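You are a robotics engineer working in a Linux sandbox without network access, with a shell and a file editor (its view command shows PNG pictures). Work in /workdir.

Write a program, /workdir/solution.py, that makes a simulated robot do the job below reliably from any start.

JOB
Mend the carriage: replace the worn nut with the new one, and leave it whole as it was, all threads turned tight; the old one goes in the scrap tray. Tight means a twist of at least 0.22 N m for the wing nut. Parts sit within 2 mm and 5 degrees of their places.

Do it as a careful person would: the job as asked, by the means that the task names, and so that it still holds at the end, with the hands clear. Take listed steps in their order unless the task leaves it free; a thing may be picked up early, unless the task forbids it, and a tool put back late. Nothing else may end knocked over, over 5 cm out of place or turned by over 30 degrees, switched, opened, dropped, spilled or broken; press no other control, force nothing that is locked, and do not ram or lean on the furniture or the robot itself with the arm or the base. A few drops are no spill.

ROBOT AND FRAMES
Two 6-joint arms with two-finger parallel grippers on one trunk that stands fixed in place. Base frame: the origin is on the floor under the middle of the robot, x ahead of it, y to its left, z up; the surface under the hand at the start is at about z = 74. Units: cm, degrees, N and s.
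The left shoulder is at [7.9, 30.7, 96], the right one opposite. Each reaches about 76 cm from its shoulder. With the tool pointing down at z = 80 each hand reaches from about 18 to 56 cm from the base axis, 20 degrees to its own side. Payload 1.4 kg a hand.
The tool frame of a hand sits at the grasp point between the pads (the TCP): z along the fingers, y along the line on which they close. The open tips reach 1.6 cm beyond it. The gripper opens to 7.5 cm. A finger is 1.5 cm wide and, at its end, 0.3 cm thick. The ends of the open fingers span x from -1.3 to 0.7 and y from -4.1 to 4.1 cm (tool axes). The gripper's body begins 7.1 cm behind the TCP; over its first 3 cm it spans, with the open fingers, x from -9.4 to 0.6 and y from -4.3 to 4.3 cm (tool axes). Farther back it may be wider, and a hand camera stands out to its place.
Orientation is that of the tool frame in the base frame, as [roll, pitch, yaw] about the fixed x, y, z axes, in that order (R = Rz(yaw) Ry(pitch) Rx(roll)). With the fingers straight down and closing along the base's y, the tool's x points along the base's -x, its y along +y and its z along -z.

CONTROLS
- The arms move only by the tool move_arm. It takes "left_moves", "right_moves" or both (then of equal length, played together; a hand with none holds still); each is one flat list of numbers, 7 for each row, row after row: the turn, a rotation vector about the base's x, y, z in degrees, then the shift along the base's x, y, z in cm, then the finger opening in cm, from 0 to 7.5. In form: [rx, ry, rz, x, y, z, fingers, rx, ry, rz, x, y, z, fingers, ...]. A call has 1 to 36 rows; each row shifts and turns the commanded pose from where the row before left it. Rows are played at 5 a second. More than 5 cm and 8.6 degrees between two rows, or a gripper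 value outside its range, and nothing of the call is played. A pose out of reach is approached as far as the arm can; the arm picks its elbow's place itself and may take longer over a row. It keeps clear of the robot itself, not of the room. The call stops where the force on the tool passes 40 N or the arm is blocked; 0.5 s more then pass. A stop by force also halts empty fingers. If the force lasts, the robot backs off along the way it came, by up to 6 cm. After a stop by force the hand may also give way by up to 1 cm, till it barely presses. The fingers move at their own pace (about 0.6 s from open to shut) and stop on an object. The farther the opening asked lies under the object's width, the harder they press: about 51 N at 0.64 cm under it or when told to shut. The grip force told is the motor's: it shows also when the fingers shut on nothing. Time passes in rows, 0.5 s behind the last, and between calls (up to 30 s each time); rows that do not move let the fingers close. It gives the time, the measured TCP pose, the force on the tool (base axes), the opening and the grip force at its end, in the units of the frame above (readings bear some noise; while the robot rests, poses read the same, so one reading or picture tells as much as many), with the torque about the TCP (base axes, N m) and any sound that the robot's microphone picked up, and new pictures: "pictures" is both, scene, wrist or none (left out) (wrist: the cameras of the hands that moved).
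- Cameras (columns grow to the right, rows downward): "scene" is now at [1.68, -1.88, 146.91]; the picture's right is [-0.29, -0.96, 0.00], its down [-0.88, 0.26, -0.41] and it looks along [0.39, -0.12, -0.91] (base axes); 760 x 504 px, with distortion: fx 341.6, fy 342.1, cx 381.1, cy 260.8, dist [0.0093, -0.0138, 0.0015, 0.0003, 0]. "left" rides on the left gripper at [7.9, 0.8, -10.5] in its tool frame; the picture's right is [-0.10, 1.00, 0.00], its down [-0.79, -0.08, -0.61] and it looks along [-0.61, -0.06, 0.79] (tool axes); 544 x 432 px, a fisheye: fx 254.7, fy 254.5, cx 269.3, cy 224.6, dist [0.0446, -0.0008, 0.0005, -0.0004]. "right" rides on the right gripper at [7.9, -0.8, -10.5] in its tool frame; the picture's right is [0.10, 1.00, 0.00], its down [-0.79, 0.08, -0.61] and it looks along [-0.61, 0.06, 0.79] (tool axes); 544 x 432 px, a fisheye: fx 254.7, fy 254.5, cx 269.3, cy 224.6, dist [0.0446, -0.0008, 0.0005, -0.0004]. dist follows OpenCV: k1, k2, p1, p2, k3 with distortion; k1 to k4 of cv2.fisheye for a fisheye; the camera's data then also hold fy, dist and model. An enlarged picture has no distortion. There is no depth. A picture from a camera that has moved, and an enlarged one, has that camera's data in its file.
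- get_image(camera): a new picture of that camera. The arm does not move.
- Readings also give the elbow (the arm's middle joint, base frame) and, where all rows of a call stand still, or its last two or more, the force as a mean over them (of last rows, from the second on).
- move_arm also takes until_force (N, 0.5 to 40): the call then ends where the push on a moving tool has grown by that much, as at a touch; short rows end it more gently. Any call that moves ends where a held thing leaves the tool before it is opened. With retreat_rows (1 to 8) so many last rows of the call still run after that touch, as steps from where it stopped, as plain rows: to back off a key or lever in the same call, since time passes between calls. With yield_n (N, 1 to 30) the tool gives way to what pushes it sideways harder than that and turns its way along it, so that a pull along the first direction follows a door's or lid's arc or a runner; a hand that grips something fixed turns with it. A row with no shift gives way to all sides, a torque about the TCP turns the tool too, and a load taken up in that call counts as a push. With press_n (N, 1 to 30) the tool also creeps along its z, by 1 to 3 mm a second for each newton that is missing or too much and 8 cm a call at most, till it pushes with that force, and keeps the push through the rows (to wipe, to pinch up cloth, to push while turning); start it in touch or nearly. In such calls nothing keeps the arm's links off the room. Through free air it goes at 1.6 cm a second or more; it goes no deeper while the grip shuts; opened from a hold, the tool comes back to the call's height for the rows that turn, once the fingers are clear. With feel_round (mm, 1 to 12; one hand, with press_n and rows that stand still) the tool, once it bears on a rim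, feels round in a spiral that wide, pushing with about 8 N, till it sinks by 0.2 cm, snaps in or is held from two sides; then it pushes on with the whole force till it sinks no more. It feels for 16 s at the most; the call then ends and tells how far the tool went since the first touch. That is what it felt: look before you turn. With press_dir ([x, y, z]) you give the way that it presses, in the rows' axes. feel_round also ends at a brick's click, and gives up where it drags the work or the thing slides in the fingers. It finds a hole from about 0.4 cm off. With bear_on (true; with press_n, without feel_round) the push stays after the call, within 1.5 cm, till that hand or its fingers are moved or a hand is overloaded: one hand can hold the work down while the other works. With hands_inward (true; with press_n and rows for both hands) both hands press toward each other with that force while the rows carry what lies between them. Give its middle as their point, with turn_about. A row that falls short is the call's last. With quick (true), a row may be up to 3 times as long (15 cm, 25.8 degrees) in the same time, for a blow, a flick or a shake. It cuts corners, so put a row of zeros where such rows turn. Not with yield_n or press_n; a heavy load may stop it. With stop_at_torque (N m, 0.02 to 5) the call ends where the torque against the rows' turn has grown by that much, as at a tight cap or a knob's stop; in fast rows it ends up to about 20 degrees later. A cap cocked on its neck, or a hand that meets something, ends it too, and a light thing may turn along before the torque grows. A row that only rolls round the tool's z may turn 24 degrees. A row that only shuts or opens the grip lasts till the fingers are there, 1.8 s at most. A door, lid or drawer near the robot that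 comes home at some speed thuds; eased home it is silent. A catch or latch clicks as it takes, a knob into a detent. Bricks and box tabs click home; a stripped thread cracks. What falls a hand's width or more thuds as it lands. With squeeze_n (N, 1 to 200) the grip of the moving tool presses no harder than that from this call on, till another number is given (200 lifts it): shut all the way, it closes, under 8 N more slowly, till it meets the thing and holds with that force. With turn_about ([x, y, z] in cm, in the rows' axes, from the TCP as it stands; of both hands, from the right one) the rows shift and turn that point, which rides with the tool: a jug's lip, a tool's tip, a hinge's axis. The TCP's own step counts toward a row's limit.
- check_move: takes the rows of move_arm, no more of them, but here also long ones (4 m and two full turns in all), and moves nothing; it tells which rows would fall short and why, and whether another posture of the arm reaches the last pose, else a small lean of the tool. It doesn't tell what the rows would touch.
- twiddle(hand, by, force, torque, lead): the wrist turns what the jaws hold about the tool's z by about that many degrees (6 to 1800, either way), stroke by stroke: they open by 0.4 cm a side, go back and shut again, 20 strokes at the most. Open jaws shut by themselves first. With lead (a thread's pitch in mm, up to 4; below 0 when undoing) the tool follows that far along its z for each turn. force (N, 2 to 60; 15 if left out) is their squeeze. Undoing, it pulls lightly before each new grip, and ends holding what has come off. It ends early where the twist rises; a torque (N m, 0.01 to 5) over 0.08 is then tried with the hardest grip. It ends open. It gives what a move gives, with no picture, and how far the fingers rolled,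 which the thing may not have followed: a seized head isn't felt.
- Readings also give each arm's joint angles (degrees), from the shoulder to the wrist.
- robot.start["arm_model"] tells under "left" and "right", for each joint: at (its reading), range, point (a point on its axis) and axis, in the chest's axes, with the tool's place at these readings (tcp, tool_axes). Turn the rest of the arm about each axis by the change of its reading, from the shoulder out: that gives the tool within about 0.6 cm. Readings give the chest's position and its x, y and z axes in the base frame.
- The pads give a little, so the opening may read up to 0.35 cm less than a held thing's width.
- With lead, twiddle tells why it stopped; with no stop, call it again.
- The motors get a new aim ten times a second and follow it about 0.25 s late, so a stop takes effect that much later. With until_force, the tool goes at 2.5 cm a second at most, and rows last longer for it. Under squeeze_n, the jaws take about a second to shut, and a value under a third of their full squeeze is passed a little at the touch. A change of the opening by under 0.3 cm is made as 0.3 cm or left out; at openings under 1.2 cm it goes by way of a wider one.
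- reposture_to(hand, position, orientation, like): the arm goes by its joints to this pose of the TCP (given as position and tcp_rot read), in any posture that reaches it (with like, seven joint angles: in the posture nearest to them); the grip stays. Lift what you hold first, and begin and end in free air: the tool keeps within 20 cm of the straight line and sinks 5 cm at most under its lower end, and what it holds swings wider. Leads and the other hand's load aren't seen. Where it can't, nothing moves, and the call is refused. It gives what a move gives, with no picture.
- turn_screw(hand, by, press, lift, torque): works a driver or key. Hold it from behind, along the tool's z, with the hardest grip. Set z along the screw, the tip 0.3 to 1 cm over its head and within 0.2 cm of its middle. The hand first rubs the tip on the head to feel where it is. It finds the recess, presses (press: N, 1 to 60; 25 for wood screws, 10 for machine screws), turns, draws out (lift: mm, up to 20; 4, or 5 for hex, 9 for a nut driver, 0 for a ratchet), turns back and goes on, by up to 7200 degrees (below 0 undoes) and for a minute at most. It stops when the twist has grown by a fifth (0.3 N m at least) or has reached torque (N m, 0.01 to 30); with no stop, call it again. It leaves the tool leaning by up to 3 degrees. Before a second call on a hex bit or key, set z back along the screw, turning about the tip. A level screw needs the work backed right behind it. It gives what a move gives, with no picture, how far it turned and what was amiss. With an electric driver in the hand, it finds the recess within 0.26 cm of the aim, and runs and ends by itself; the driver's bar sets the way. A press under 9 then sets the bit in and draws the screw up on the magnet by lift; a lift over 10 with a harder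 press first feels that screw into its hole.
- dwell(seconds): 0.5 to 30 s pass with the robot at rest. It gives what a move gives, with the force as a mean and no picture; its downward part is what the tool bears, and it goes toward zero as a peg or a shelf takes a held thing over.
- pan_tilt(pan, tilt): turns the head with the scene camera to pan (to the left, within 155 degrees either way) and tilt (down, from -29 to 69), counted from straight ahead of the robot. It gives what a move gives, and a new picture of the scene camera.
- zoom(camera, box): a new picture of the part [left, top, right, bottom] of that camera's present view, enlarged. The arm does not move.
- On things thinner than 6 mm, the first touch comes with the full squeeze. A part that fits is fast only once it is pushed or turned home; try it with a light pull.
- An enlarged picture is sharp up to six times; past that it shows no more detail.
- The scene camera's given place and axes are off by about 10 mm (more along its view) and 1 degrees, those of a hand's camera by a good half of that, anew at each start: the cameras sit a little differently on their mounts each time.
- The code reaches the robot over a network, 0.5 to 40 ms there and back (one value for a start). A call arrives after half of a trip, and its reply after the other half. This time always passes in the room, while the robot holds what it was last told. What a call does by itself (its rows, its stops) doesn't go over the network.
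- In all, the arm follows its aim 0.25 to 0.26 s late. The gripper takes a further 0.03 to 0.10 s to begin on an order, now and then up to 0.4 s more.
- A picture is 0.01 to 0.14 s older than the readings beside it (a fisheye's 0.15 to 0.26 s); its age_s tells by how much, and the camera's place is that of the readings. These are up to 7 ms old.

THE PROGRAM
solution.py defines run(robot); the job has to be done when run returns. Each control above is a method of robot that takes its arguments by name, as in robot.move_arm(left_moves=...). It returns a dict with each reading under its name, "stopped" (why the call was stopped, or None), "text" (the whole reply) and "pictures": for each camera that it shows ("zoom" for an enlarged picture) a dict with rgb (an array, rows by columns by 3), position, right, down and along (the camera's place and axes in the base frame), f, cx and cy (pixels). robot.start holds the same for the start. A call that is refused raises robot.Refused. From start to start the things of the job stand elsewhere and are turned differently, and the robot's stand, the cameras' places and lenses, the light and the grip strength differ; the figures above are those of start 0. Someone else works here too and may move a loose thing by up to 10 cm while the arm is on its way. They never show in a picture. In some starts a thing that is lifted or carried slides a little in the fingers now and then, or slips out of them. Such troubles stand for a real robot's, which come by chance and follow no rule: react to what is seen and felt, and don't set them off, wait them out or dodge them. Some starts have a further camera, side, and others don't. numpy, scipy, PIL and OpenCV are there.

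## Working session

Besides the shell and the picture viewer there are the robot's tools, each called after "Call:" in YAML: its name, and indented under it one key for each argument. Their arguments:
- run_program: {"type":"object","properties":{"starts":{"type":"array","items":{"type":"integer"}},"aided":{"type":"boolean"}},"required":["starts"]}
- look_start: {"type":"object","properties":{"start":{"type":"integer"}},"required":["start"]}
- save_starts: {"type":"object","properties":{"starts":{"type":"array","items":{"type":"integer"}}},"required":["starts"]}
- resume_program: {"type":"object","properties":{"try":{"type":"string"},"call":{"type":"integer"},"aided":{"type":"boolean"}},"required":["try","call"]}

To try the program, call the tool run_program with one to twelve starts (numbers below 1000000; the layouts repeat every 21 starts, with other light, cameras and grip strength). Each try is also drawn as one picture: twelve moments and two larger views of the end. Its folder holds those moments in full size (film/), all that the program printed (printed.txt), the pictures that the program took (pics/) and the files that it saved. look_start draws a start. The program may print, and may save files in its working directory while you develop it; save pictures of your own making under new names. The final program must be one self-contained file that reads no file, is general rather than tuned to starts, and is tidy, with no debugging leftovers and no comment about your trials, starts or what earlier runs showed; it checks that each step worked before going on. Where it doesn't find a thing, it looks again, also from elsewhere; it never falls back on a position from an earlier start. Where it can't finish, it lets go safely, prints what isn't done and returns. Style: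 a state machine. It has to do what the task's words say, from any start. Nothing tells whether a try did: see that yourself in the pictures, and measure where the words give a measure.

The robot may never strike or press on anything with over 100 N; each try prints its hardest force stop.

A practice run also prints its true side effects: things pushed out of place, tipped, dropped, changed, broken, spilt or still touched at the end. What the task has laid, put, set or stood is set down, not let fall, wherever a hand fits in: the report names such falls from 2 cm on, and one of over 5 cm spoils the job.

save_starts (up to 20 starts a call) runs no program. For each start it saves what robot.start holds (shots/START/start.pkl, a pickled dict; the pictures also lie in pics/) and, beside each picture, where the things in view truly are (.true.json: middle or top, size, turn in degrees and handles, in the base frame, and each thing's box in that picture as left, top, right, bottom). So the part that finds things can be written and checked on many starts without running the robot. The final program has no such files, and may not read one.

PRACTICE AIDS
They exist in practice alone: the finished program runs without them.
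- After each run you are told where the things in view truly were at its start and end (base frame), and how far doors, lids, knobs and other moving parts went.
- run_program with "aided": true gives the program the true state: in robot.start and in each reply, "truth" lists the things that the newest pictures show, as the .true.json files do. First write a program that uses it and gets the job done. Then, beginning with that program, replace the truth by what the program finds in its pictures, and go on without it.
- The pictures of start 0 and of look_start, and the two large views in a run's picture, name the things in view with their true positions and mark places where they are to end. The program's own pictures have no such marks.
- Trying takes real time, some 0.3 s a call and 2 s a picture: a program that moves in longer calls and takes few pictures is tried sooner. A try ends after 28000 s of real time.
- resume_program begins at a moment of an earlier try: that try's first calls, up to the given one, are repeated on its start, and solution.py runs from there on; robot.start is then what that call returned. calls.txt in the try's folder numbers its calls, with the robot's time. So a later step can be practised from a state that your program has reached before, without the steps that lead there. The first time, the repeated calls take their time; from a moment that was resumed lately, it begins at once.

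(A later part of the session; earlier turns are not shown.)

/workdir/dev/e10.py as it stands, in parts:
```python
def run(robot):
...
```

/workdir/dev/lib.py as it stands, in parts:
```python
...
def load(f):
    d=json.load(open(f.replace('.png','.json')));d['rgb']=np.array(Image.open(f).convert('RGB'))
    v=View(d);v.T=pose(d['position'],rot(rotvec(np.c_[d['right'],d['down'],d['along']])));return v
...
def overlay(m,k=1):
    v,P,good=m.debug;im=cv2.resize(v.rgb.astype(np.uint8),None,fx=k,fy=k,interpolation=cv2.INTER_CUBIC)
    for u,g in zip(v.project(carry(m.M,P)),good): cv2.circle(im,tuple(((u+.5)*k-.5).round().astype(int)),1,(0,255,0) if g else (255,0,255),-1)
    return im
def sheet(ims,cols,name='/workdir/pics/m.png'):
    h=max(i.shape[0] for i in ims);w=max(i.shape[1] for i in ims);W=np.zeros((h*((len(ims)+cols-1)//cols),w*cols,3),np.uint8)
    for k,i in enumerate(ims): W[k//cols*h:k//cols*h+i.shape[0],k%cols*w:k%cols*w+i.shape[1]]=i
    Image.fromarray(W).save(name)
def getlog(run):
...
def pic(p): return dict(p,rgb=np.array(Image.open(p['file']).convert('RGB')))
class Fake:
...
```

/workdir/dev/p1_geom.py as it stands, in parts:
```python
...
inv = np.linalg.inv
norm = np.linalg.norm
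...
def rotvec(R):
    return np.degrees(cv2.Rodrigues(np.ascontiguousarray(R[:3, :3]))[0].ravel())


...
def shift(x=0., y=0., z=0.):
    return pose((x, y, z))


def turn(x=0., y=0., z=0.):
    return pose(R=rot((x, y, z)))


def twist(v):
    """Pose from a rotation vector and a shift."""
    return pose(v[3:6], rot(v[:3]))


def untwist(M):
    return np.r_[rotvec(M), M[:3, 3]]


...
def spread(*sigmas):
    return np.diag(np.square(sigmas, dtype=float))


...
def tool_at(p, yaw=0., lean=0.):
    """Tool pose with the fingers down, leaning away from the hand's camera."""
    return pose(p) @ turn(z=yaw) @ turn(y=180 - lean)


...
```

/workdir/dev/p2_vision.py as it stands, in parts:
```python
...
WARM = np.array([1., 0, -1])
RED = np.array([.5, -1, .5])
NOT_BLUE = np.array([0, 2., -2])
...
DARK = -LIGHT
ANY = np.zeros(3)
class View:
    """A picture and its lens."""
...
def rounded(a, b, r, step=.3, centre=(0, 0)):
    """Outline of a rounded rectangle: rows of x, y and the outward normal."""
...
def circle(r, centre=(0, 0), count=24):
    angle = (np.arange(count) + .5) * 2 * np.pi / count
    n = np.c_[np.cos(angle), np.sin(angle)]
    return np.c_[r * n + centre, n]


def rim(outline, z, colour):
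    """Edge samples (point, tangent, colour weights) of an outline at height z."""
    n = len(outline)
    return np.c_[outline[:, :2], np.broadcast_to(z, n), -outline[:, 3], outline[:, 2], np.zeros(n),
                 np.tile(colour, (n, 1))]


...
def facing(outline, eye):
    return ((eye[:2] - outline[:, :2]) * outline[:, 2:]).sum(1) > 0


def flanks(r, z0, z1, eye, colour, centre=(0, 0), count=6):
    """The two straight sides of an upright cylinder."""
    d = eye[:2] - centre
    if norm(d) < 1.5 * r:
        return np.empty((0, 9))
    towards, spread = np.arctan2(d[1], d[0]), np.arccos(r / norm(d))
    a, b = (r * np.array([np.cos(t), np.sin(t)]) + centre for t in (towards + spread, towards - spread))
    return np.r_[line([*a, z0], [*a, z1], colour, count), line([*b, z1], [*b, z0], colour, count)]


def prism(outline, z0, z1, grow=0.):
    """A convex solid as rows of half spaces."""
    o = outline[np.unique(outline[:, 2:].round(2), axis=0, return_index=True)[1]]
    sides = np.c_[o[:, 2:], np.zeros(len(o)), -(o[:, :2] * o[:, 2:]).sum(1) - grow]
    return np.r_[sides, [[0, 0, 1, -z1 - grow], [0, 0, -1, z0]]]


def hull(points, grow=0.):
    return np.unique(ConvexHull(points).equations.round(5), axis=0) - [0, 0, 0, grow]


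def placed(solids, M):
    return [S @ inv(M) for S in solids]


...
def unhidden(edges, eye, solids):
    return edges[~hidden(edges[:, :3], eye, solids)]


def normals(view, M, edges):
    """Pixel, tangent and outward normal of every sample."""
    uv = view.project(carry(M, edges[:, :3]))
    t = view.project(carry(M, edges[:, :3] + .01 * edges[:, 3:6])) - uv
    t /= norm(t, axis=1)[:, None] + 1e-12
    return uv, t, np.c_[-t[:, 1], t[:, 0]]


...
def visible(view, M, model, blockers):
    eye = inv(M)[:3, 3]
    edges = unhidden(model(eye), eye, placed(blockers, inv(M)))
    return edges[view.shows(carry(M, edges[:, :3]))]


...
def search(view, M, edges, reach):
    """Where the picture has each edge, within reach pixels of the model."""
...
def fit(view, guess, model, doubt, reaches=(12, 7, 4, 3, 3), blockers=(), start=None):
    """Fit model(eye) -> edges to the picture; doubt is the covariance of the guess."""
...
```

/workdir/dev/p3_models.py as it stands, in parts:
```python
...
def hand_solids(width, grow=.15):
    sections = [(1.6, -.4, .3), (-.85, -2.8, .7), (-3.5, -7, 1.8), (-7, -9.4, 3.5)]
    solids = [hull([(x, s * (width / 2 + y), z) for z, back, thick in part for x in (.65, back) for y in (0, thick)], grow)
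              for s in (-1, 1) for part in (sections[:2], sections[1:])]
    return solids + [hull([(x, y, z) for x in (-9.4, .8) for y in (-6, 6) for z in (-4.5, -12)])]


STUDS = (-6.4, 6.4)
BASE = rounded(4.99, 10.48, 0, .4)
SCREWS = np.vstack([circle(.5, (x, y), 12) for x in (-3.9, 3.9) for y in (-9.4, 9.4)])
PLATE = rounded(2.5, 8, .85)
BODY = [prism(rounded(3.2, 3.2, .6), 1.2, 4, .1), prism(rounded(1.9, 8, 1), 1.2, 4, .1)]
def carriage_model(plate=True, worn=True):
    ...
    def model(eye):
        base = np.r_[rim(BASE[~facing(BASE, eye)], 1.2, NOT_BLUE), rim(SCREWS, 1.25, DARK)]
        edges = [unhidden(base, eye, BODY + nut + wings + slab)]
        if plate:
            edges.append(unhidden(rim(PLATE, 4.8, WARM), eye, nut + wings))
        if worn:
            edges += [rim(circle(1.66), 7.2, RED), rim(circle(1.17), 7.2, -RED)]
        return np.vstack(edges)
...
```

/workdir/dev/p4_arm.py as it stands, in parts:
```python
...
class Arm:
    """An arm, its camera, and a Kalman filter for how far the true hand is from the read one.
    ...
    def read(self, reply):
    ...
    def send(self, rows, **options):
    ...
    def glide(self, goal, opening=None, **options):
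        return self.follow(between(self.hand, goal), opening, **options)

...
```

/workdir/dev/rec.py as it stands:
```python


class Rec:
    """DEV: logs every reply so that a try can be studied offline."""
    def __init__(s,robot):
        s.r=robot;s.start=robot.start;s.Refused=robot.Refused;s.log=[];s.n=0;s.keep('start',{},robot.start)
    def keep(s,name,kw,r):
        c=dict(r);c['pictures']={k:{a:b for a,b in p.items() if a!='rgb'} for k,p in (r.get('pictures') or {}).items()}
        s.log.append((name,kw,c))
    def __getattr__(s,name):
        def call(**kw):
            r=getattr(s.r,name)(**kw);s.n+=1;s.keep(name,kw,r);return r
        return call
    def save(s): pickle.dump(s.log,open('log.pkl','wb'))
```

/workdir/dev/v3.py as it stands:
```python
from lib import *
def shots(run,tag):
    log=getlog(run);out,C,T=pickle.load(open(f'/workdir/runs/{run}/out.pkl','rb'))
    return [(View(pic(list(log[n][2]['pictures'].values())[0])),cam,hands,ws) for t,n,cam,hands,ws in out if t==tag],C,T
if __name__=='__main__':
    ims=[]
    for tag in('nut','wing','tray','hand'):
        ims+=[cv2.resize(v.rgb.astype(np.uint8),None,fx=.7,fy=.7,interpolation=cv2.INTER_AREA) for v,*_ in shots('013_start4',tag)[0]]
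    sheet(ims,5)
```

View /workdir/pics/m.png

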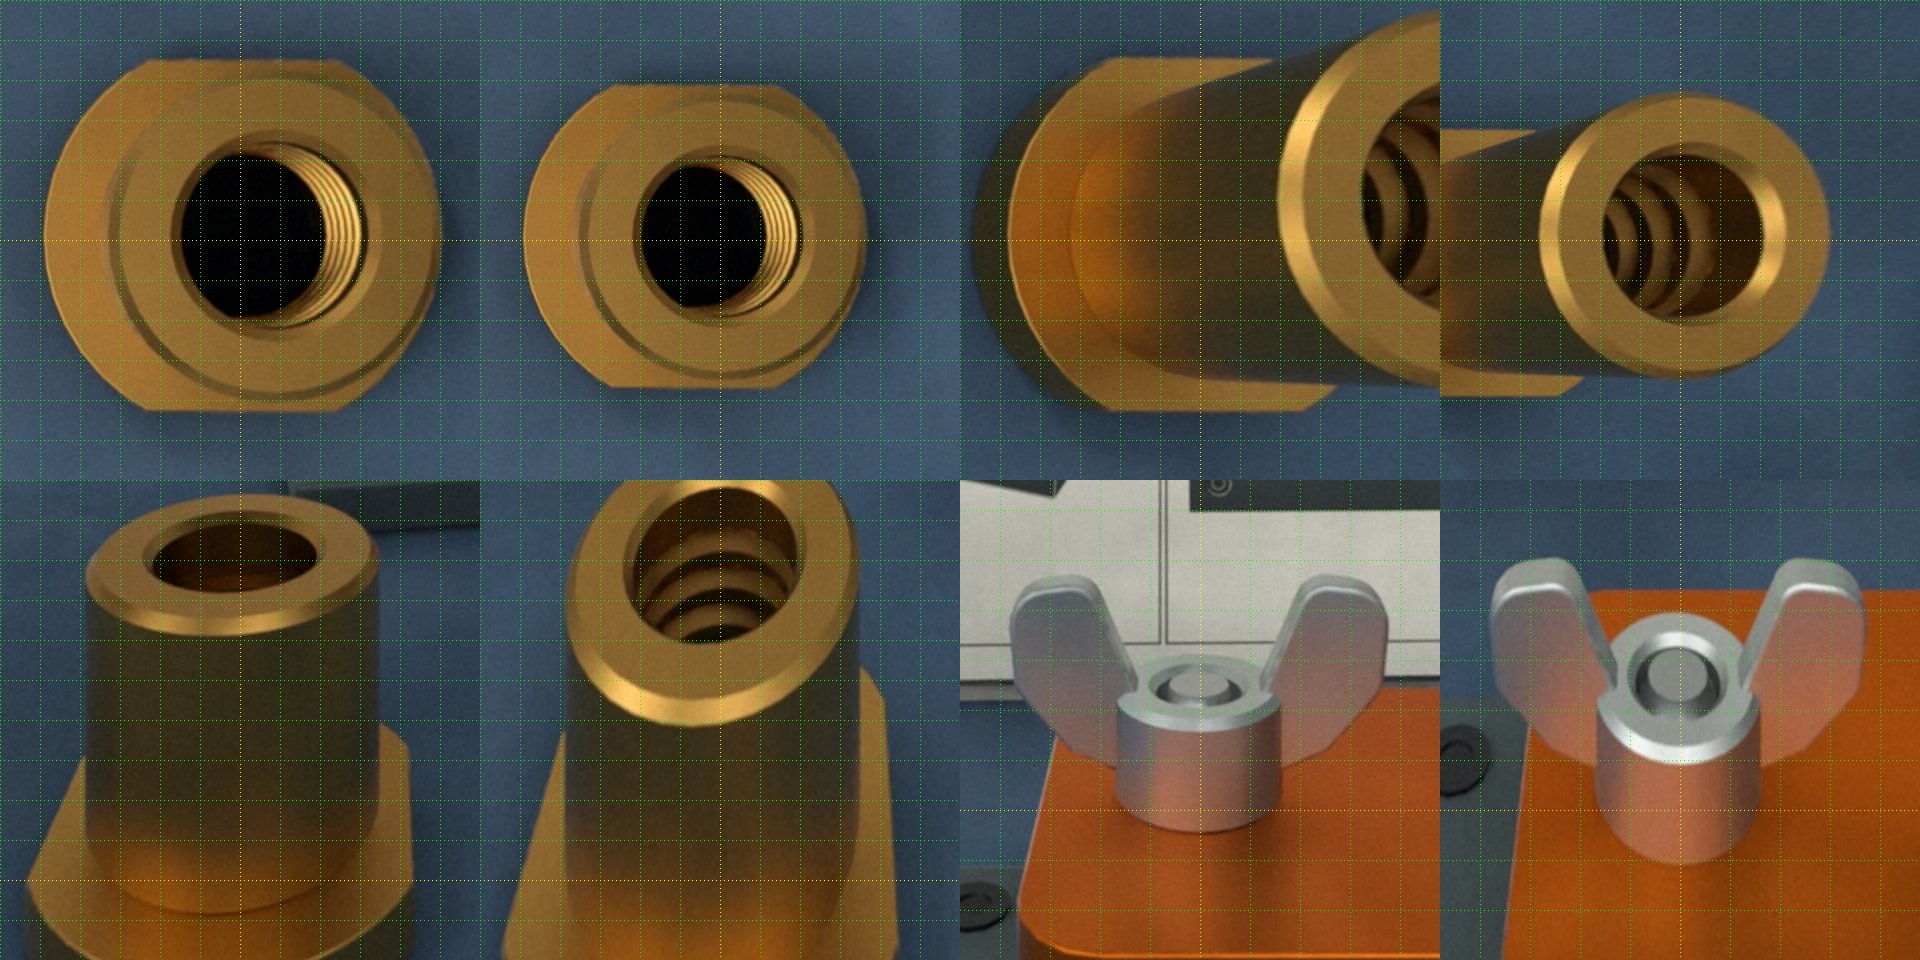

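```bash
cd /workdir/dev; python3 - <<'E'
s=open('p2_vision.py').read()
i=s.index('def flanks(');j=s.index('def prism(')
s=s[:i]+'''def lathe(*profile, centre=(0, 0)):
    """Corner points of a round part from its (radius, height) profile."""
    return np.vstack([rim(circle(r, centre, 48), z, ANY)[:, :3] for r, z in profile])


def slab(outline, z0, z1):
    return np.vstack([rim(outline, z, ANY)[:, :3] for z in (z0, z1)])


def silhouette(corners, eye, colour, step):
    """Edge samples round a convex part as it is seen from the eye."""
    rays = corners - eye
    along = rays.mean(0)
    u = np.cross(along, (.6, .8, .01))
    v = np.cross(along, u)
    image = rays @ np.c_[u / norm(u), v / norm(v)] / (rays @ along)[:, None] * (along @ along)
    ring = ConvexHull(image).vertices[::-1]
    ring = np.r_[ring, ring[0]]
    ends = np.r_[0, np.cumsum(norm(np.diff(image[ring], axis=0), axis=1))]
    at = np.interp(np.arange(step / 2, ends[-1], step), ends, np.arange(len(ring)))
    a, b = corners[ring[at.astype(int)]], corners[ring[at.astype(int) + 1]]
    return np.c_[a + (at % 1)[:, None] * (b - a), (b - a) / norm(b - a, axis=1)[:, None], np.tile(colour, (len(at), 1))]


'''+s[j:]
s=s.replace("RED = ","BRIGHT_RED = np.array([1., 0, 0])\nRED = ",1)
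open('p2_vision.py','w').write(s)
E
cat >> p3_models.py <<'E'


WING_PROFILE = [(.68, .4), (.82, .42), (1.27, .6), (1.8, 1.15), (1.88, 1.8), (1.7, 2.12), (1.55, 2.19), (1.13, 2.19), (.68, 1.17)]
WINGS = [np.array([(x, s * r, z) for r, z in WING_PROFILE for x in (-.19, .19)]) for s in (-1, 1)]
HUB = lathe((.76, 0), (.82, .06), (.82, 1.01), (.73, 1.1))
WING_SOLIDS = [hull(part, -.02) for part in WINGS + [HUB]]


def wing_nut_edges(eye):
    return unhidden(np.vstack([silhouette(part, eye, ANY, .12) for part in WINGS + [HUB]]), eye, WING_SOLIDS)


FLANGE = circle(2.49, count=60)
FLATS = np.abs(FLANGE[:, 0]) > 2.2
FLANGE[FLATS] = [(2.2 * np.sign(x), y, np.sign(x), 0) for x, y in FLANGE[FLATS, :2]]
BARREL = lathe((1.8, .8), (1.8, 3.85), (1.65, 4))
NUT_SOLIDS = [hull(BARREL, -.02), prism(FLANGE, 0, .8, -.02)]


def new_nut_edges(eye):
    barrel, top, bore = silhouette(BARREL, eye, ANY, .25), circle(1.8, count=40), circle(1.)
    edges = [barrel[barrel[:, 2] > 1.2], rim(FLANGE, .8, BRIGHT_RED), rim(top[facing(top, eye)], 3.85, BRIGHT_RED)]
    return np.r_[unhidden(np.vstack(edges), eye, NUT_SOLIDS), rim(bore[~facing(bore, eye)], 3.85, -BRIGHT_RED)]
E
cat > v6.py <<'E'
from v3 import *
ims=[]
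for run in('013_start4','013_start9'):
    for tag,model in(('nut',new_nut_edges),('wing',wing_nut_edges)):
        S,C,T=shots(run,tag)
        N=shift(*T['new nut']['centre'][:2],74)@turn(z=T['new nut']['yaw']+90) if tag=='nut' else C@shift(0,6.4,4.8)
        for v,cam,hands,ws in S:
            g=inv(cam)@N
            m=fit(v,g,model,spread(3,3,3,.5,.5,.5),(14,8,5,3,3))
            d=untwist(inv(N)@cam@m.M)
            print(run,tag,m.count,round(m.share,2),d,'depth',round(norm(m.M[:3,3])-norm(g[:3,3]),2),np.sqrt(np.diag(inv(m.information))))
            if run[-1]=='4': ims.append(overlay(m,.8))
sheet(ims[:12],4)
E
python3 v6.py
```

```text
013_start4 nut 93 0.77 [ 0.59 -0.35 -0.36  0.07 -0.02  0.02] depth -0.02 [0.19 0.18 0.63 0.01 0.01 0.03]
013_start4 nut 101 0.94 [ 0.5  -0.08  0.98  0.02  0.04  0.15] depth -0.15 [0.2  0.17 0.69 0.01 0.02 0.03]
013_start4 nut 101 0.95 [ 0.7  -0.15 -0.21  0.07  0.12  0.24] depth -0.28 [0.22 0.2  0.76 0.01 0.02 0.03]
013_start4 nut 103 0.97 [0.55 0.27 0.13 0.04 0.04 0.2 ] depth -0.16 [0.21 0.21 0.77 0.02 0.01 0.03]
013_start4 nut 93 0.85 [0.59 0.11 1.51 0.04 0.13 0.22] depth -0.23 [0.21 0.19 0.87 0.01 0.03 0.01]
013_start4 nut 96 0.88 [ 0.46 -0.05  1.9   0.05  0.05  0.21] depth -0.19 [0.2  0.17 0.71 0.01 0.02 0.02]
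013_start4 wing 66 0.68 [ 0.46 -2.9   0.1  -0.12  0.03  0.27] depth -0.28 [0.6  0.49 0.56 0.03 0.01 0.03]
013_start4 wing 61 0.62 [-0.25 -0.19  0.77 -0.14  0.02  0.22] depth -0.26 [0.62 0.93 1.1  0.04 0.01 0.03]
013_start4 wing 67 0.71 [-1.69 -0.93  0.68 -0.13  0.14  0.26] depth -0.32 [0.48 0.47 0.44 0.03 0.04 0.05]
013_start4 wing 82 0.83 [-1.63  0.49  0.07  0.01  0.32  0.36] depth -0.48 [0.31 0.29 0.16 0.01 0.04 0.04]
013_start4 wing 59 0.61 [ 0.8  -0.86 -1.48 -0.17 -0.13  0.3 ] depth -0.37 [0.35 0.52 0.43 0.03 0.03 0.04]
013_start4 wing 52 0.51 [-0.63 -2.37  1.   -0.09 -0.01  0.12] depth -0.13 [0.59 0.86 1.67 0.04 0.01 0.02]
013_start4 wing 66 0.69 [ 1.02 -2.67  0.51 -0.13  0.05  0.32] depth -0.34 [0.57 0.46 0.53 0.02 0.01 0.04]
013_start9 nut 75 0.68 [-1.37  0.46  0.44 -0.1  -0.05 -0.1 ] depth 0.12 [0.23 0.24 0.6  0.01 0.01 0.04]
013_start9 nut 99 0.93 [ 0.43 -0.26  0.03 -0.04  0.02  0.14] depth -0.11 [0.2  0.2  0.66 0.01 0.02 0.02]
013_start9 nut 102 0.94 [ 0.21 -0.38  0.18 -0.05 -0.01  0.12] depth -0.07 [0.19 0.23 0.95 0.02 0.01 0.03]
013_start9 nut 98 0.92 [ 0.63 -0.21 -0.46 -0.04  0.05  0.2 ] depth -0.2 [0.24 0.2  0.98 0.01 0.02 0.02]
013_start9 nut 66 0.62 [ 1.02 -1.07 -0.24 -0.06 -0.08  0.22] depth -0.04 [0.26 0.28 0.83 0.02 0.02 0.02]
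013_start9 nut 93 0.88 [ 0.59 -0.45 -0.25 -0.03  0.01  0.23] depth -0.17 [0.21 0.2  0.68 0.02 0.02 0.02]
013_start9 wing 60 0.62 [-0.12 -3.14 -0.13 -0.1   0.02  0.25] depth -0.25 [0.7  0.53 0.74 0.03 0.01 0.03]
013_start9 wing 60 0.6 [-1.12 -2.01  0.46 -0.06 -0.01  0.16] depth -0.15 [0.57 0.72 1.19 0.04 0.01 0.03]
013_start9 wing 69 0.71 [-1.03  0.82 -0.25 -0.03  0.03  0.08] depth -0.08 [0.38 0.62 0.34 0.03 0.04 0.04]
013_start9 wing 79 0.79 [-1.21  0.2   0.02  0.03  0.29  0.3 ] depth -0.42 [0.4  0.3  0.15 0.01 0.04 0.04]
013_start9 wing 69 0.7 [ 1.28 -0.17 -0.33 -0.13 -0.08  0.21] depth -0.25 [0.4  0.57 0.44 0.04 0.04 0.04]
013_start9 wing 64 0.63 [ 0.51  0.17 -1.46 -0.17  0.03  0.16] depth -0.22 [0.53 0.68 2.13 0.04 0.01 0.01]
013_start9 wing 69 0.69 [ 0.42 -2.77  0.23 -0.14  0.03  0.22] depth -0.26 [0.56 0.47 0.57 0.03 0.01 0.03]
```

View /workdir/pics/m.png

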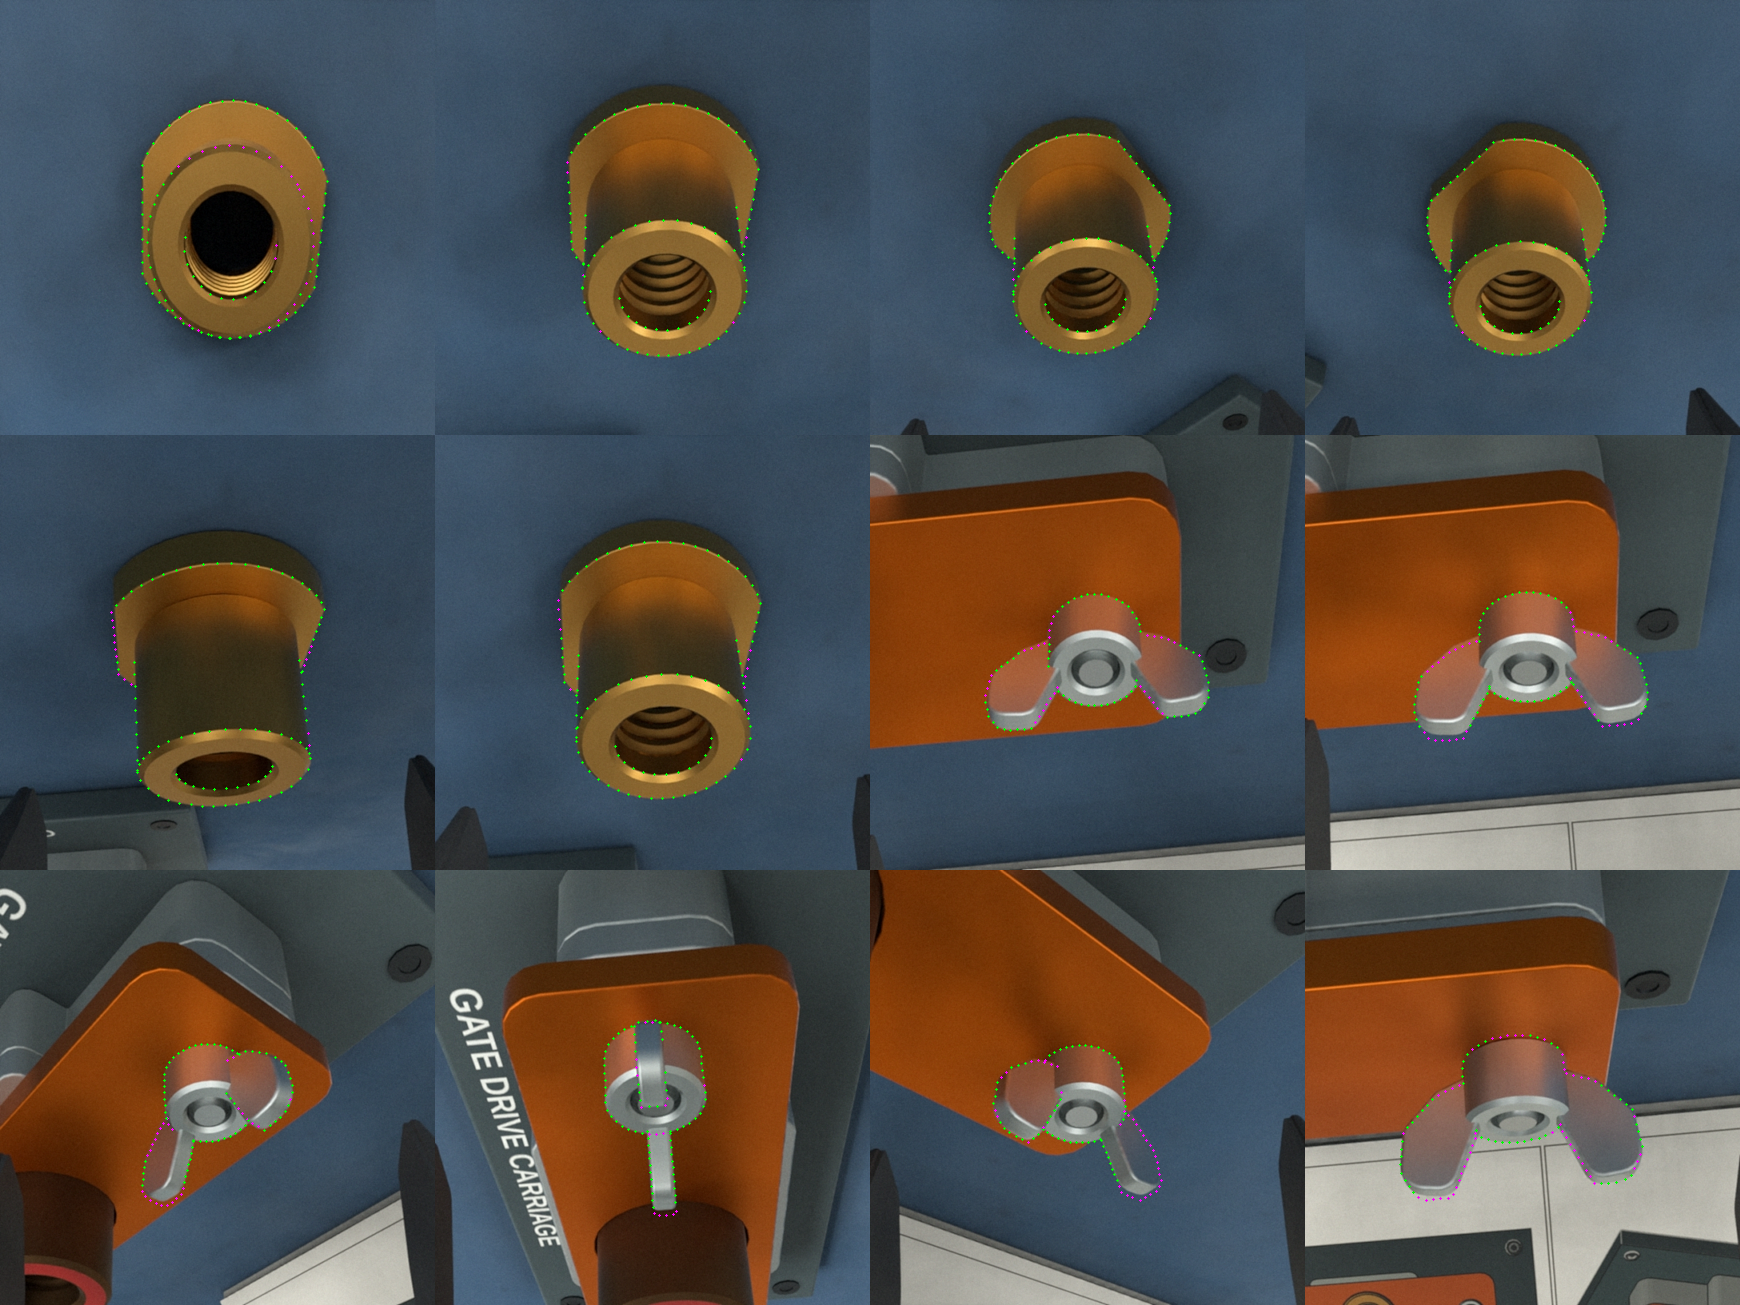

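```bash
cd /workdir/dev; cat > v7.py <<'E'
from v3 import *
from scipy.spatial import cKDTree
P0=dict(bx=4.99,by=10.48,bz=1.2,sx=3.9,sy=9.4,sr=.5,sz=1.25,pe=0.,pd=0.,pr=.85,r1=1.66,r2=1.17,rz=7.2,
 w1z=.42,w2r=1.27,w3r=1.8,w4r=1.9,w5r=1.7,w6z=2.2,w7r=1.13,w8r=.68,wt=.2,wc=.03,hr=.85,hz=1.01,hr2=.76,hb=.04,
 fr=2.49,ff=2.2,fz=.8,br=1.8,bz1=3.85,br2=1.65,bore=1.,borez=3.85)
names=list(P0);p0=np.array([P0[k] for k in names])
class O: pass
def build(p):
    o=O();o.__dict__.update(zip(names,p))
    BASE=rounded(5,10.5,0,.4);BASE[:,:2]*=(o.bx/5,o.by/10.5)
    SC=np.vstack([circle(o.sr,(x,y),12) for x in(-o.sx,o.sx) for y in(-o.sy,o.sy)])
    PL=rounded(2.5,8,.85);cor=(np.abs(PL[:,2:]).min(1)>.01)
    PL[cor,:2]+=(o.pr-.85)*(PL[cor,2:]-np.sign(PL[cor,2:]));PL[:,:2]-=o.pe*PL[:,2:]
    nut=[prism(circle(1.7),4,7.2,.1)];wings=[prism(circle(2,(0,y)),4.8,7) for y in STUDS];sl=[prism(PLATE,4,4.8,.1)]
    def car(eye):
        base=np.r_[rim(BASE[~facing(BASE,eye)],o.bz,NOT_BLUE),rim(SC,o.sz,DARK)]
        return np.r_[unhidden(base,eye,BODY+nut+wings+sl),unhidden(rim(PL,4.8-o.pd,WARM),eye,nut+wings),rim(circle(o.r1),o.rz,RED),rim(circle(o.r2),o.rz,-RED)]
    prof=np.array([(.68,.4),(.82,o.w1z),(o.w2r,.6),(o.w3r,1.15),(o.w4r,1.8),(o.w5r,2.12),(1.55,o.w6z),(o.w7r,o.w6z),(o.w8r,1.17)])
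    c=prof.mean(0);ins=prof-o.wc*(prof-c)/norm(prof-c,axis=1)[:,None]
    W=[np.array([(x*t,s*r,z) for pr,t in((prof,o.wt-o.wc),(ins,o.wt)) for r,z in pr for x in(-1,1)]) for s in(-1,1)]
    HUB=lathe((o.hr-o.hb,0),(o.hr,o.hb),(o.hr,o.hz),(o.hr2,1.1))
    def wing(eye,step=.12): return np.vstack([silhouette(part,eye,ANY,step) for part in W+[HUB]])
    FL=circle(o.fr,count=60);FL[FLATS]=[(o.ff*np.sign(x),y,np.sign(x),0) for x,y in FL[FLATS,:2]]
    BAR=lathe((o.br,.8),(o.br,o.bz1),(o.br2,4))
    def nutm(eye,step=.25):
        barrel,top,bore=silhouette(BAR,eye,ANY,step),circle(o.br,count=40),circle(o.bore)
        return np.r_[barrel[barrel[:,2]>1.2],rim(FL,o.fz,BRIGHT_RED),rim(top[facing(top,eye)],o.bz1,BRIGHT_RED),rim(bore[~facing(bore,eye)],o.borez,-BRIGHT_RED)]
    return car,wing,nutm,[hull(q,-.02) for q in W+[HUB]],[hull(BAR,-.03),prism(FL,0,o.fz,-.03)]
st=[]
for ri,run in enumerate(('013_start4','013_start9')):
    log=getlog(run);out,C,T=pickle.load(open(f'/workdir/runs/{run}/out.pkl','rb'))
    a=Arm(Fake(log),'left')
    for t,n,cam,hands,ws in out:
        if t not in('nut','wing'): continue
        V=lambda n:View(pic(list(log[n][2]['pictures'].values())[0]))
        N=shift(*T['new nut']['centre'][:2],74)@turn(z=T['new nut']['yaw']+90) if t=='nut' else C@shift(0,6.4,4.8)
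        st.append(dict(ri=ri,t=t,v=(V(n-1),V(n)),cam=cam,C=C,N=N,bl=placed(hand_solids(ws[0],.3),inv(cam)@hands[0])))
x=np.r_[p0,np.zeros(6),np.zeros(6*len(st))];n0=len(p0)
def poses(s,i,x):
    cam=s['cam']@twist(x[n0+6+6*i:][:6]);N=s['N']
    if s['t']=='nut': d=x[n0+3*s['ri']:][:3];N=N@twist([0,0,d[0],d[1],d[2],0])
    return inv(cam)@s['C'],inv(cam)@N
def res(s,i,x,B):
    out=[]
    for k,(v,M,(found,n,pts)) in enumerate(zip(s['v'],poses(s,i,x),s['obs'])):
        eye=inv(M)[:3,3]
        e=B[0](eye) if k==0 else B[1](eye,.02) if s['t']=='wing' else B[2](eye,.04)
        j=cKDTree(e[:,:3]).query(pts)[1];uv,t,nn=normals(v,M,e[j])
        out.append(((found-uv)*nn).sum(1))
    return np.concatenate(out)
for it,reach in enumerate((6,4,3,3,2,2)):
    B=build(x[:n0]);rows=[];R=[]
    for i,s in enumerate(st):
        s['obs']=[]
        for k,(v,M) in enumerate(zip(s['v'],poses(s,i,x))):
            mod=B[0] if k==0 else (lambda e:unhidden(B[1](e,.08),e,B[3])) if s['t']=='wing' else (lambda e:unhidden(B[2](e,.15),e,B[4]))
            e=visible(v,M,mod,s['bl']);f,n,c=search(v,M,e,reach);s['obs'].append((f[c],n[c],e[c,:3]))
    Bs=[build(x[:n0]+.004*d) for d in np.eye(n0)]
    H=np.diag(np.r_[np.full(n0,1/.1**2),np.full(6,.1),np.tile([1,1,1,4,4,4],len(st))]);g=-H@(x-np.r_[p0,np.zeros(len(x)-n0)]);allr=[]
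    for i,s in enumerate(st):
        r=res(s,i,x,B);J=np.zeros((len(r),len(x)))
        for j in range(n0):
            if j<13 or (j<27)==(s['t']=='wing'): J[:,j]=np.clip((res(s,i,x,Bs[j])-r)/.004,-150,150)
        for j in list(range(n0+3*s['ri'],n0+3*s['ri']+3))+list(range(n0+6+6*i,n0+12+6*i)):
            y=x.copy();y[j]+=.003;J[:,j]=np.clip((res(s,i,y,B)-r)/.003,-150,150)
        w=1/(1+(r/(reach*.35))**2)**2;H=H+J.T@(J*w[:,None]);g=g-J.T@(w*r);allr.append(r)
    x=x+np.linalg.solve(H,g);print(it,np.median(np.abs(np.concatenate(allr))))
sd=np.sqrt(np.diag(inv(H)))
print('  '.join(f'{k}={v:.3f}({e:.3f})' for k,v,e in zip(names,x,sd)));print(x[n0:n0+6]);print(x[n0+6:].reshape(-1,6))
E
time python3 v7.py
```

```text
0 0.584819568681537
1 0.3969094479088984
2 0.31557612803019197
3 0.2774923772537373
4 0.2580814509987755
5 0.2434307304219379
bx=4.988(0.007)  by=10.476(0.009)  bz=1.157(0.012)  sx=3.893(0.005)  sy=9.388(0.006)  sr=0.501(0.003)  sz=1.255(0.007)  pe=0.003(0.003)  pd=0.047(0.006)  pr=0.898(0.018)  r1=1.658(0.005)  r2=1.136(0.005)  rz=7.216(0.006)  w1z=0.373(0.006)  w2r=1.304(0.006)  w3r=1.799(0.004)  w4r=1.912(0.003)  w5r=1.748(0.005)  w6z=2.197(0.004)  w7r=1.094(0.003)  w8r=0.637(0.003)  wt=0.199(0.002)  wc=0.018(0.003)  hr=0.853(0.001)  hz=1.078(0.004)  hr2=0.760(0.100)  hb=0.134(0.004)  fr=2.474(0.004)  ff=2.179(0.004)  fz=0.876(0.022)  br=1.787(0.003)  bz1=3.963(0.019)  br2=1.650(0.100)  bore=1.000(0.100)  borez=3.850(0.100)
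[-0.25  0.05 -0.06  0.46 -0.07  0.01]
[[-0.01 -0.13 -0.02  0.04 -0.03  0.11]
 [-0.01 -0.22  0.02  0.09 -0.02  0.15]
 [-0.26 -0.09  0.29  0.08 -0.14  0.2 ]
 [-0.19 -0.21 -0.13  0.02 -0.12  0.12]
 [-0.08 -0.06 -0.05  0.   -0.07  0.15]
 [-0.08 -0.07 -0.01  0.01 -0.05  0.12]
 [-0.11  0.08  0.03 -0.03 -0.05 -0.01]
 [ 0.07  0.15  0.05 -0.06 -0.    0.  ]
 [ 0.09  0.06  0.04 -0.04  0.02  0.03]
 [ 0.04  0.08  0.11 -0.03  0.01  0.05]
 [ 0.2  -0.03  0.13 -0.    0.02  0.06]
 [ 0.12  0.04  0.07 -0.03  0.    0.01]
 [-0.07  0.22  0.02 -0.09 -0.05 -0.01]
 [ 0.88  0.07 -0.01 -0.04  0.36  0.07]
 [ 0.03  0.05 -0.04 -0.03 -0.    0.03]
 [ 0.04  0.18  0.05 -0.09 -0.01  0.05]
 [-0.25 -0.09 -0.2   0.02 -0.15  0.06]
 [ 1.22 -0.08  0.02 -0.04  0.4  -0.03]
 [ 0.21  0.17 -0.11 -0.07  0.06  0.01]
 [-0.27  0.17  0.03 -0.07 -0.1  -0.02]
 [-0.07  0.14  0.   -0.06 -0.05 -0.01]
 [ 0.1   0.09  0.04 -0.05  0.03  0.02]
 [ 0.01  0.04  0.06 -0.01  0.    0.05]
 [ 0.04 -0.1   0.04  0.02 -0.01  0.04]
 [ 0.13  0.11  0.04 -0.05 -0.01 -0.  ]
 [-0.13  0.1   0.17 -0.05 -0.01 -0.02]]
real	0m15.719s
user	0m26.630s
sys	0m0.251s
```

```bash
cd /workdir/dev; python3 - <<'E'
s=open('p3_models.py').read()
s=s.replace("WING_PROFILE = [(.68, .4), (.82, .42), (1.27, .6), (1.8, 1.15), (1.88, 1.8), (1.7, 2.12), (1.55, 2.19), (1.13, 2.19), (.68, 1.17)]",
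"WING_PROFILE = [(.64, .4), (.82, .38), (1.3, .6), (1.795, 1.15), (1.905, 1.8), (1.742, 2.115), (1.55, 2.19), (1.098, 2.19),\n                (.642, 1.17)]")
s=s.replace("for x in (-.19, .19)","for x in (-.195, .195)").replace("HUB = lathe((.76, 0), (.82, .06), (.82, 1.01), (.73, 1.1))","HUB = lathe((.72, 0), (.853, .13), (.853, 1.075))")
s=s.replace("circle(2.49, count=60)","circle(2.485, count=60)").replace("(2.2 * np.sign(x)","(2.19 * np.sign(x)").replace("(1.8, 3.85), (1.65, 4)","(1.8, 3.88), (1.65, 4)").replace("rim(top[facing(top, eye)], 3.85","rim(top[facing(top, eye)], 3.88")
s=s.replace("rounded(4.99, 10.48, 0, .4)","rounded(4.99, 10.48, 0, .4)").replace("rim(BASE[~facing(BASE, eye)], 1.2,","rim(BASE[~facing(BASE, eye)], 1.16,").replace("rim(PLATE, 4.8, WARM)","rim(PLATE, 4.755, WARM)").replace("rounded(2.5, 8, .85)","rounded(2.5, 8, .9)")
s=s.replace("circle(1.66), 7.2, RED), rim(circle(1.17), 7.2,","circle(1.66), 7.21, RED), rim(circle(1.14), 7.21,").replace("for x in (-3.9, 3.9) for y in (-9.4, 9.4)","for x in (-3.895, 3.895) for y in (-9.39, 9.39)")
open('p3_models.py','w').write(s)
E
cat > v6.py <<'E'
from v3 import *
ims=[]
for run in('013_start4','013_start9'):
    log=getlog(run);out,C,T=pickle.load(open(f'/workdir/runs/{run}/out.pkl','rb'))
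    V=lambda n:View(pic(list(log[n][2]['pictures'].values())[0]))
    for tag,n,cam,hands,ws in out:
        if tag not in('nut','wing'): continue
        model=new_nut_edges if tag=='nut' else wing_nut_edges
        bl=placed(hand_solids(ws[0],.3),inv(cam)@hands[0])
        mc=fit(V(n-1),inv(cam)@C,carriage_model(),spread(1,1,1,.5,.5,.5),(6,4,3,3),bl);cam=C@inv(mc.M)
        N=shift(*T['new nut']['centre'][:2],74)@turn(z=T['new nut']['yaw']+90) if tag=='nut' else C@shift(0,6.4,4.8)
        g=inv(cam)@N
        m=fit(V(n),g,model,spread(3,3,3,.5,.5,.5),(14,8,5,3,3),bl)
        d=untwist(inv(N)@cam@m.M)
        print(run,tag,m.count,round(m.share,2),d,'depth',round(norm(m.M[:3,3])-norm(g[:3,3]),2),np.sqrt(np.diag(inv(m.information))))
        if run[-1]=='4': ims.append(overlay(m,.8))
sheet(ims[:12],4)
E
python3 v6.py
```

```text
013_start4 nut 94 0.78 [ 0.38 -0.26 -0.28  0.05 -0.05 -0.01] depth 0.01 [0.18 0.17 0.56 0.01 0.01 0.03]
013_start4 nut 96 0.9 [ 0.32 -0.06  0.02  0.04 -0.03  0.05] depth -0.02 [0.2  0.15 0.58 0.01 0.02 0.02]
013_start4 nut 98 0.92 [ 0.87 -0.09 -0.12  0.04  0.07  0.22] depth -0.23 [0.2  0.19 0.68 0.01 0.02 0.03]
013_start4 nut 104 0.97 [ 0.46  0.14 -0.08  0.06  0.    0.14] depth -0.09 [0.19 0.2  0.72 0.02 0.01 0.03]
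013_start4 nut 99 0.9 [ 0.18 -0.16  0.96  0.02  0.09  0.22] depth -0.2 [0.2  0.18 0.89 0.01 0.02 0.01]
013_start4 nut 89 0.82 [ 0.49 -0.03  0.02  0.03 -0.04  0.08] depth -0.04 [0.21 0.14 0.6  0.01 0.02 0.02]
013_start4 wing 91 0.93 [ 0.01 -0.08 -0.04  0.04  0.   -0.04] depth 0.05 [0.44 0.42 0.5  0.02 0.01 0.03]
013_start4 wing 93 0.92 [ 0.15 -0.37  0.17  0.03  0.   -0.02] depth 0.03 [0.44 0.48 0.65 0.03 0.01 0.02]
013_start4 wing 89 0.93 [-0.37 -0.55 -0.02 -0.01  0.02  0.01] depth -0.02 [0.33 0.43 0.29 0.02 0.03 0.03]
013_start4 wing 87 0.89 [-0.66  0.32  0.11  0.01  0.01  0.  ] depth -0.01 [0.32 0.25 0.15 0.01 0.03 0.03]
013_start4 wing 82 0.85 [ 0.11 -0.07 -0.16  0.    0.    0.01] depth -0.0 [0.33 0.44 0.33 0.02 0.03 0.03]
013_start4 wing 81 0.8 [ 0.29 -1.53  0.93  0.02 -0.    0.02] depth 0.01 [0.47 0.55 1.3  0.03 0.01 0.02]
013_start4 wing 89 0.91 [-0.09 -0.   -0.15  0.04  0.01 -0.02] depth 0.04 [0.41 0.39 0.42 0.02 0.01 0.03]
013_start9 nut 91 0.85 [ 0.16 -0.23  0.44 -0.09 -0.02  0.01] depth 0.01 [0.17 0.19 0.59 0.01 0.01 0.03]
013_start9 nut 93 0.88 [ 0.66 -0.49  0.1  -0.05  0.01  0.13] depth -0.09 [0.17 0.17 0.62 0.01 0.01 0.02]
013_start9 nut 99 0.92 [ 0.17 -0.19  0.16 -0.1  -0.03  0.03] depth 0.03 [0.17 0.22 0.93 0.02 0.01 0.03]
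013_start9 nut 102 0.95 [ 0.4  -0.22  0.23 -0.04  0.02  0.12] depth -0.11 [0.23 0.17 0.64 0.01 0.02 0.02]
013_start9 nut 94 0.88 [ 0.08 -0.8   0.32 -0.04 -0.02  0.25] depth -0.11 [0.19 0.16 0.74 0.02 0.02 0.01]
013_start9 nut 100 0.93 [ 0.81 -0.64 -0.29  0.03 -0.02  0.25] depth -0.19 [0.2  0.19 0.65 0.01 0.02 0.02]
013_start9 wing 96 0.92 [ 0.03 -0.16 -0.04  0.04  0.01 -0.02] depth 0.04 [0.45 0.47 0.56 0.03 0.01 0.03]
013_start9 wing 100 0.92 [ 0.19 -0.75  0.17  0.01  0.01  0.02] depth -0.0 [0.44 0.51 0.73 0.03 0.01 0.02]
013_start9 wing 89 0.93 [-0.45 -0.7  -0.11  0.    0.02  0.01] depth -0.01 [0.31 0.43 0.27 0.02 0.03 0.03]
013_start9 wing 92 0.92 [-0.83  0.33  0.09  0.    0.02  0.01] depth -0.02 [0.45 0.27 0.15 0.01 0.04 0.03]
013_start9 wing 92 0.92 [ 0.16 -0.32 -0.11 -0.   -0.    0.01] depth -0.01 [0.32 0.44 0.32 0.03 0.03 0.03]
013_start9 wing 79 0.77 [ 0.47  0.35  0.04 -0.16  0.01  0.12] depth -0.19 [0.49 0.59 1.85 0.03 0.01 0.01]
013_start9 wing 95 0.94 [-0.12 -0.07 -0.24  0.02  0.   -0.08] depth 0.07 [0.43 0.42 0.49 0.02 0.01 0.03]
```

```bash
cd /workdir/dev; cat > e11.py <<'E'
def run(robot):
    a=Arm(robot,'left');out=[]
    a.glide(tool_at((46,10,86),-20,20),rest=1)
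    for ax in range(6):
        for sg in(1,-1,-1,1):
            for k in range(9):
                row=np.r_[np.zeros(6),7.5];row[(ax+3)%6]=sg*(.05 if ax<3 else .2)
                a.send([row]);out.append((ax,a.aim,a.reading,a.force,a.torque))
    pickle.dump(out,open('out.pkl','wb'))
E
cat p1_geom.py p2_vision.py p3_models.py p4_arm.py dbg.py rec.py e11.py > ../solution.py
```

```text
(no output)
```

Call:
run_program:
  starts: [1,2,9,17]
  aided: true

```text
start 1: the program ran to its end; ended at 160 s after 217 calls; force stops 0; side effects: none; picture: runs/014_start1/film.png
truly, at the start (base frame, cm): new nut middle [50.1, 30.9, 76.0], turned -16.0 degrees; keeper plate middle [48.5, -8.0, 78.4], turned -90.0 degrees; wing nut middle [48.5, -1.6, 79.9], turned -90.0 degrees; wing nut middle [48.5, -14.4, 79.9], turned -90.0 degrees; worn nut middle [48.5, -8.0, 79.2], turned -90.0 degrees; scrap tray top [51.0, -44.0, 74.4], turned -93.0 degrees; scrap tray middle [51.0, -44.0, 75.4], turned -93.0 degrees; leaflet middle [72.0, -8.3, 87.3], turned -110.0 degrees
truly, at the end (base frame, cm): new nut middle [50.1, 30.9, 76.0], turned -16.0 degrees; keeper plate middle [48.5, -8.0, 78.4], turned -90.0 degrees; wing nut middle [48.5, -1.6, 79.9], turned -90.0 degrees; wing nut middle [48.5, -14.4, 79.9], turned -90.0 degrees; worn nut middle [48.5, -8.0, 79.2], turned -90.0 degrees; scrap tray top [51.0, -44.0, 74.4], turned -93.0 degrees; leaflet middle [72.0, -8.3, 87.3], turned -110.0 degrees; scrap tray middle [51.0, -44.0, 75.4], turned -93.0 degrees

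start 2: the program ran to its end; ended at 160 s after 217 calls; force stops 0; side effects: none; picture: runs/014_start2/film.png
truly, at the start (base frame, cm): new nut middle [63.4, 18.3, 76.0], turned -161.0 degrees; keeper plate middle [48.5, -3.0, 78.4], turned -90.0 degrees; wing nut middle [48.5, 3.4, 79.9], turned -90.0 degrees; wing nut middle [48.5, -9.4, 79.9], turned -90.0 degrees; worn nut middle [48.5, -3.0, 79.2], turned -90.0 degrees; scrap tray top [51.0, -39.0, 74.4], turned -93.0 degrees; scrap tray middle [51.0, -39.0, 75.4], turned -93.0 degrees
truly, at the end (base frame, cm): new nut middle [63.4, 18.3, 76.0], turned -161.0 degrees; keeper plate middle [48.5, -3.0, 78.4], turned -90.0 degrees; wing nut middle [48.5, 3.4, 79.9], turned -90.0 degrees; wing nut middle [48.5, -9.4, 79.9], turned -90.0 degrees; worn nut middle [48.5, -3.0, 79.2], turned -90.0 degrees; scrap tray top [51.0, -39.0, 74.4], turned -93.0 degrees; scrap tray middle [51.0, -39.0, 75.4], turned -93.0 degrees; leaflet middle [80.8, -10.2, 87.3], turned -76.0 degrees

start 9: the program ran to its end; ended at 163 s after 217 calls; force stops 0; side effects: none; picture: runs/014_start9/film.png
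truly, at the start (base frame, cm): new nut middle [40.8, 19.6, 76.0], turned 40.0 degrees; keeper plate middle [53.5, 17.0, 78.4], turned -90.0 degrees; wing nut middle [53.5, 23.4, 79.9], turned -90.0 degrees; wing nut middle [53.5, 10.6, 79.9], turned -90.0 degrees; worn nut middle [53.5, 17.0, 79.2], turned -90.0 degrees; scrap tray top [56.0, -19.0, 74.4], turned -93.0 degrees; scrap tray middle [56.0, -19.0, 75.4], turned -93.0 degrees
truly, at the end (base frame, cm): new nut middle [40.8, 19.6, 76.0], turned 40.0 degrees; keeper plate middle [53.5, 17.0, 78.4], turned -90.0 degrees; wing nut middle [53.5, 23.4, 79.9], turned -90.0 degrees; wing nut middle [53.5, 10.6, 79.9], turned -90.0 degrees; worn nut middle [53.5, 17.0, 79.2], turned -90.0 degrees; scrap tray top [56.0, -19.0, 74.4], turned -93.0 degrees; scrap tray middle [56.0, -19.0, 75.4], turned -93.0 degrees

start 17: the program ran to its end; ended at 158 s after 217 calls; force stops 0; side effects: none; picture: runs/014_start17/film.png
truly, at the start (base frame, cm): new nut middle [53.1, 32.8, 76.0], turned 135.0 degrees; keeper plate middle [53.5, 12.0, 78.4], turned -90.0 degrees; wing nut middle [53.5, 18.4, 79.9], turned -90.0 degrees; wing nut middle [53.5, 5.6, 79.9], turned -90.0 degrees; worn nut middle [53.5, 12.0, 79.2], turned -90.0 degrees; scrap tray top [56.0, -24.0, 74.4], turned -93.0 degrees; scrap tray middle [56.0, -24.0, 75.4], turned -93.0 degrees
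truly, at the end (base frame, cm): new nut middle [53.1, 32.8, 76.0], turned 135.0 degrees; keeper plate middle [53.5, 12.0, 78.4], turned -90.0 degrees; wing nut middle [53.5, 18.4, 79.9], turned -90.0 degrees; wing nut middle [53.5, 5.6, 79.9], turned -90.0 degrees; worn nut middle [53.5, 12.0, 79.2], turned -90.0 degrees; scrap tray top [56.0, -24.0, 74.4], turned -93.0 degrees; leaflet middle [74.1, 12.5, 87.3], turned -78.0 degrees; scrap tray middle [56.0, -24.0, 75.4], turned -93.0 degrees
```

```bash
cd /workdir/dev; cat > v8.py <<'E'
from lib import *
ims=[]
for st in(1,2,9,17):
    out=pickle.load(open(f'/workdir/runs/014_start{st}/out.pkl','rb'))
    print(st,'lag0',out[0][2][:3,3]-out[0][1][:3,3],rotvec(out[0][2]@inv(out[0][1])))
    for ax in range(6):
        o=[e for e in out if e[0]==ax];im=np.full((260,300,3),255,np.uint8);A0,R0=o[0][1],o[0][2]
        d=lambda M,M0:np.r_[M[:3,3]-M0[:3,3],rotvec(M@inv(M0))/4]
        cmd=np.array([d(e[1],A0) for e in o]);rd=np.array([d(e[2],R0) for e in o])
        for y in np.arange(-.6,.61,.1): im[int(130-y*200)]=225
        def pl(v,c): cv2.polylines(im,[np.c_[np.arange(len(v))*8+5,130-v*200].astype(np.int32)],False,c,1,cv2.LINE_AA)
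        pl(cmd[:,ax],(0,0,0))
        for j,c in enumerate(((255,0,0),(0,170,0),(0,0,255))): pl(rd[:,j],c)
        if ax>2: pl(rd[:,ax],(200,0,200))
        ims.append(im)
sheet(ims,6)
E
python3 v8.py
```

```text
1 lag0 [-0.18  0.11  0.15] [-0.18  0.07  0.03]
2 lag0 [ 0.09 -0.03  0.22] [-0.07 -0.19  0.2 ]
9 lag0 [-0.06  0.06  0.03] [-0.28 -0.22 -0.17]
17 lag0 [-0.22  0.11 -0.11] [-0.05  0.13  0.17]
```

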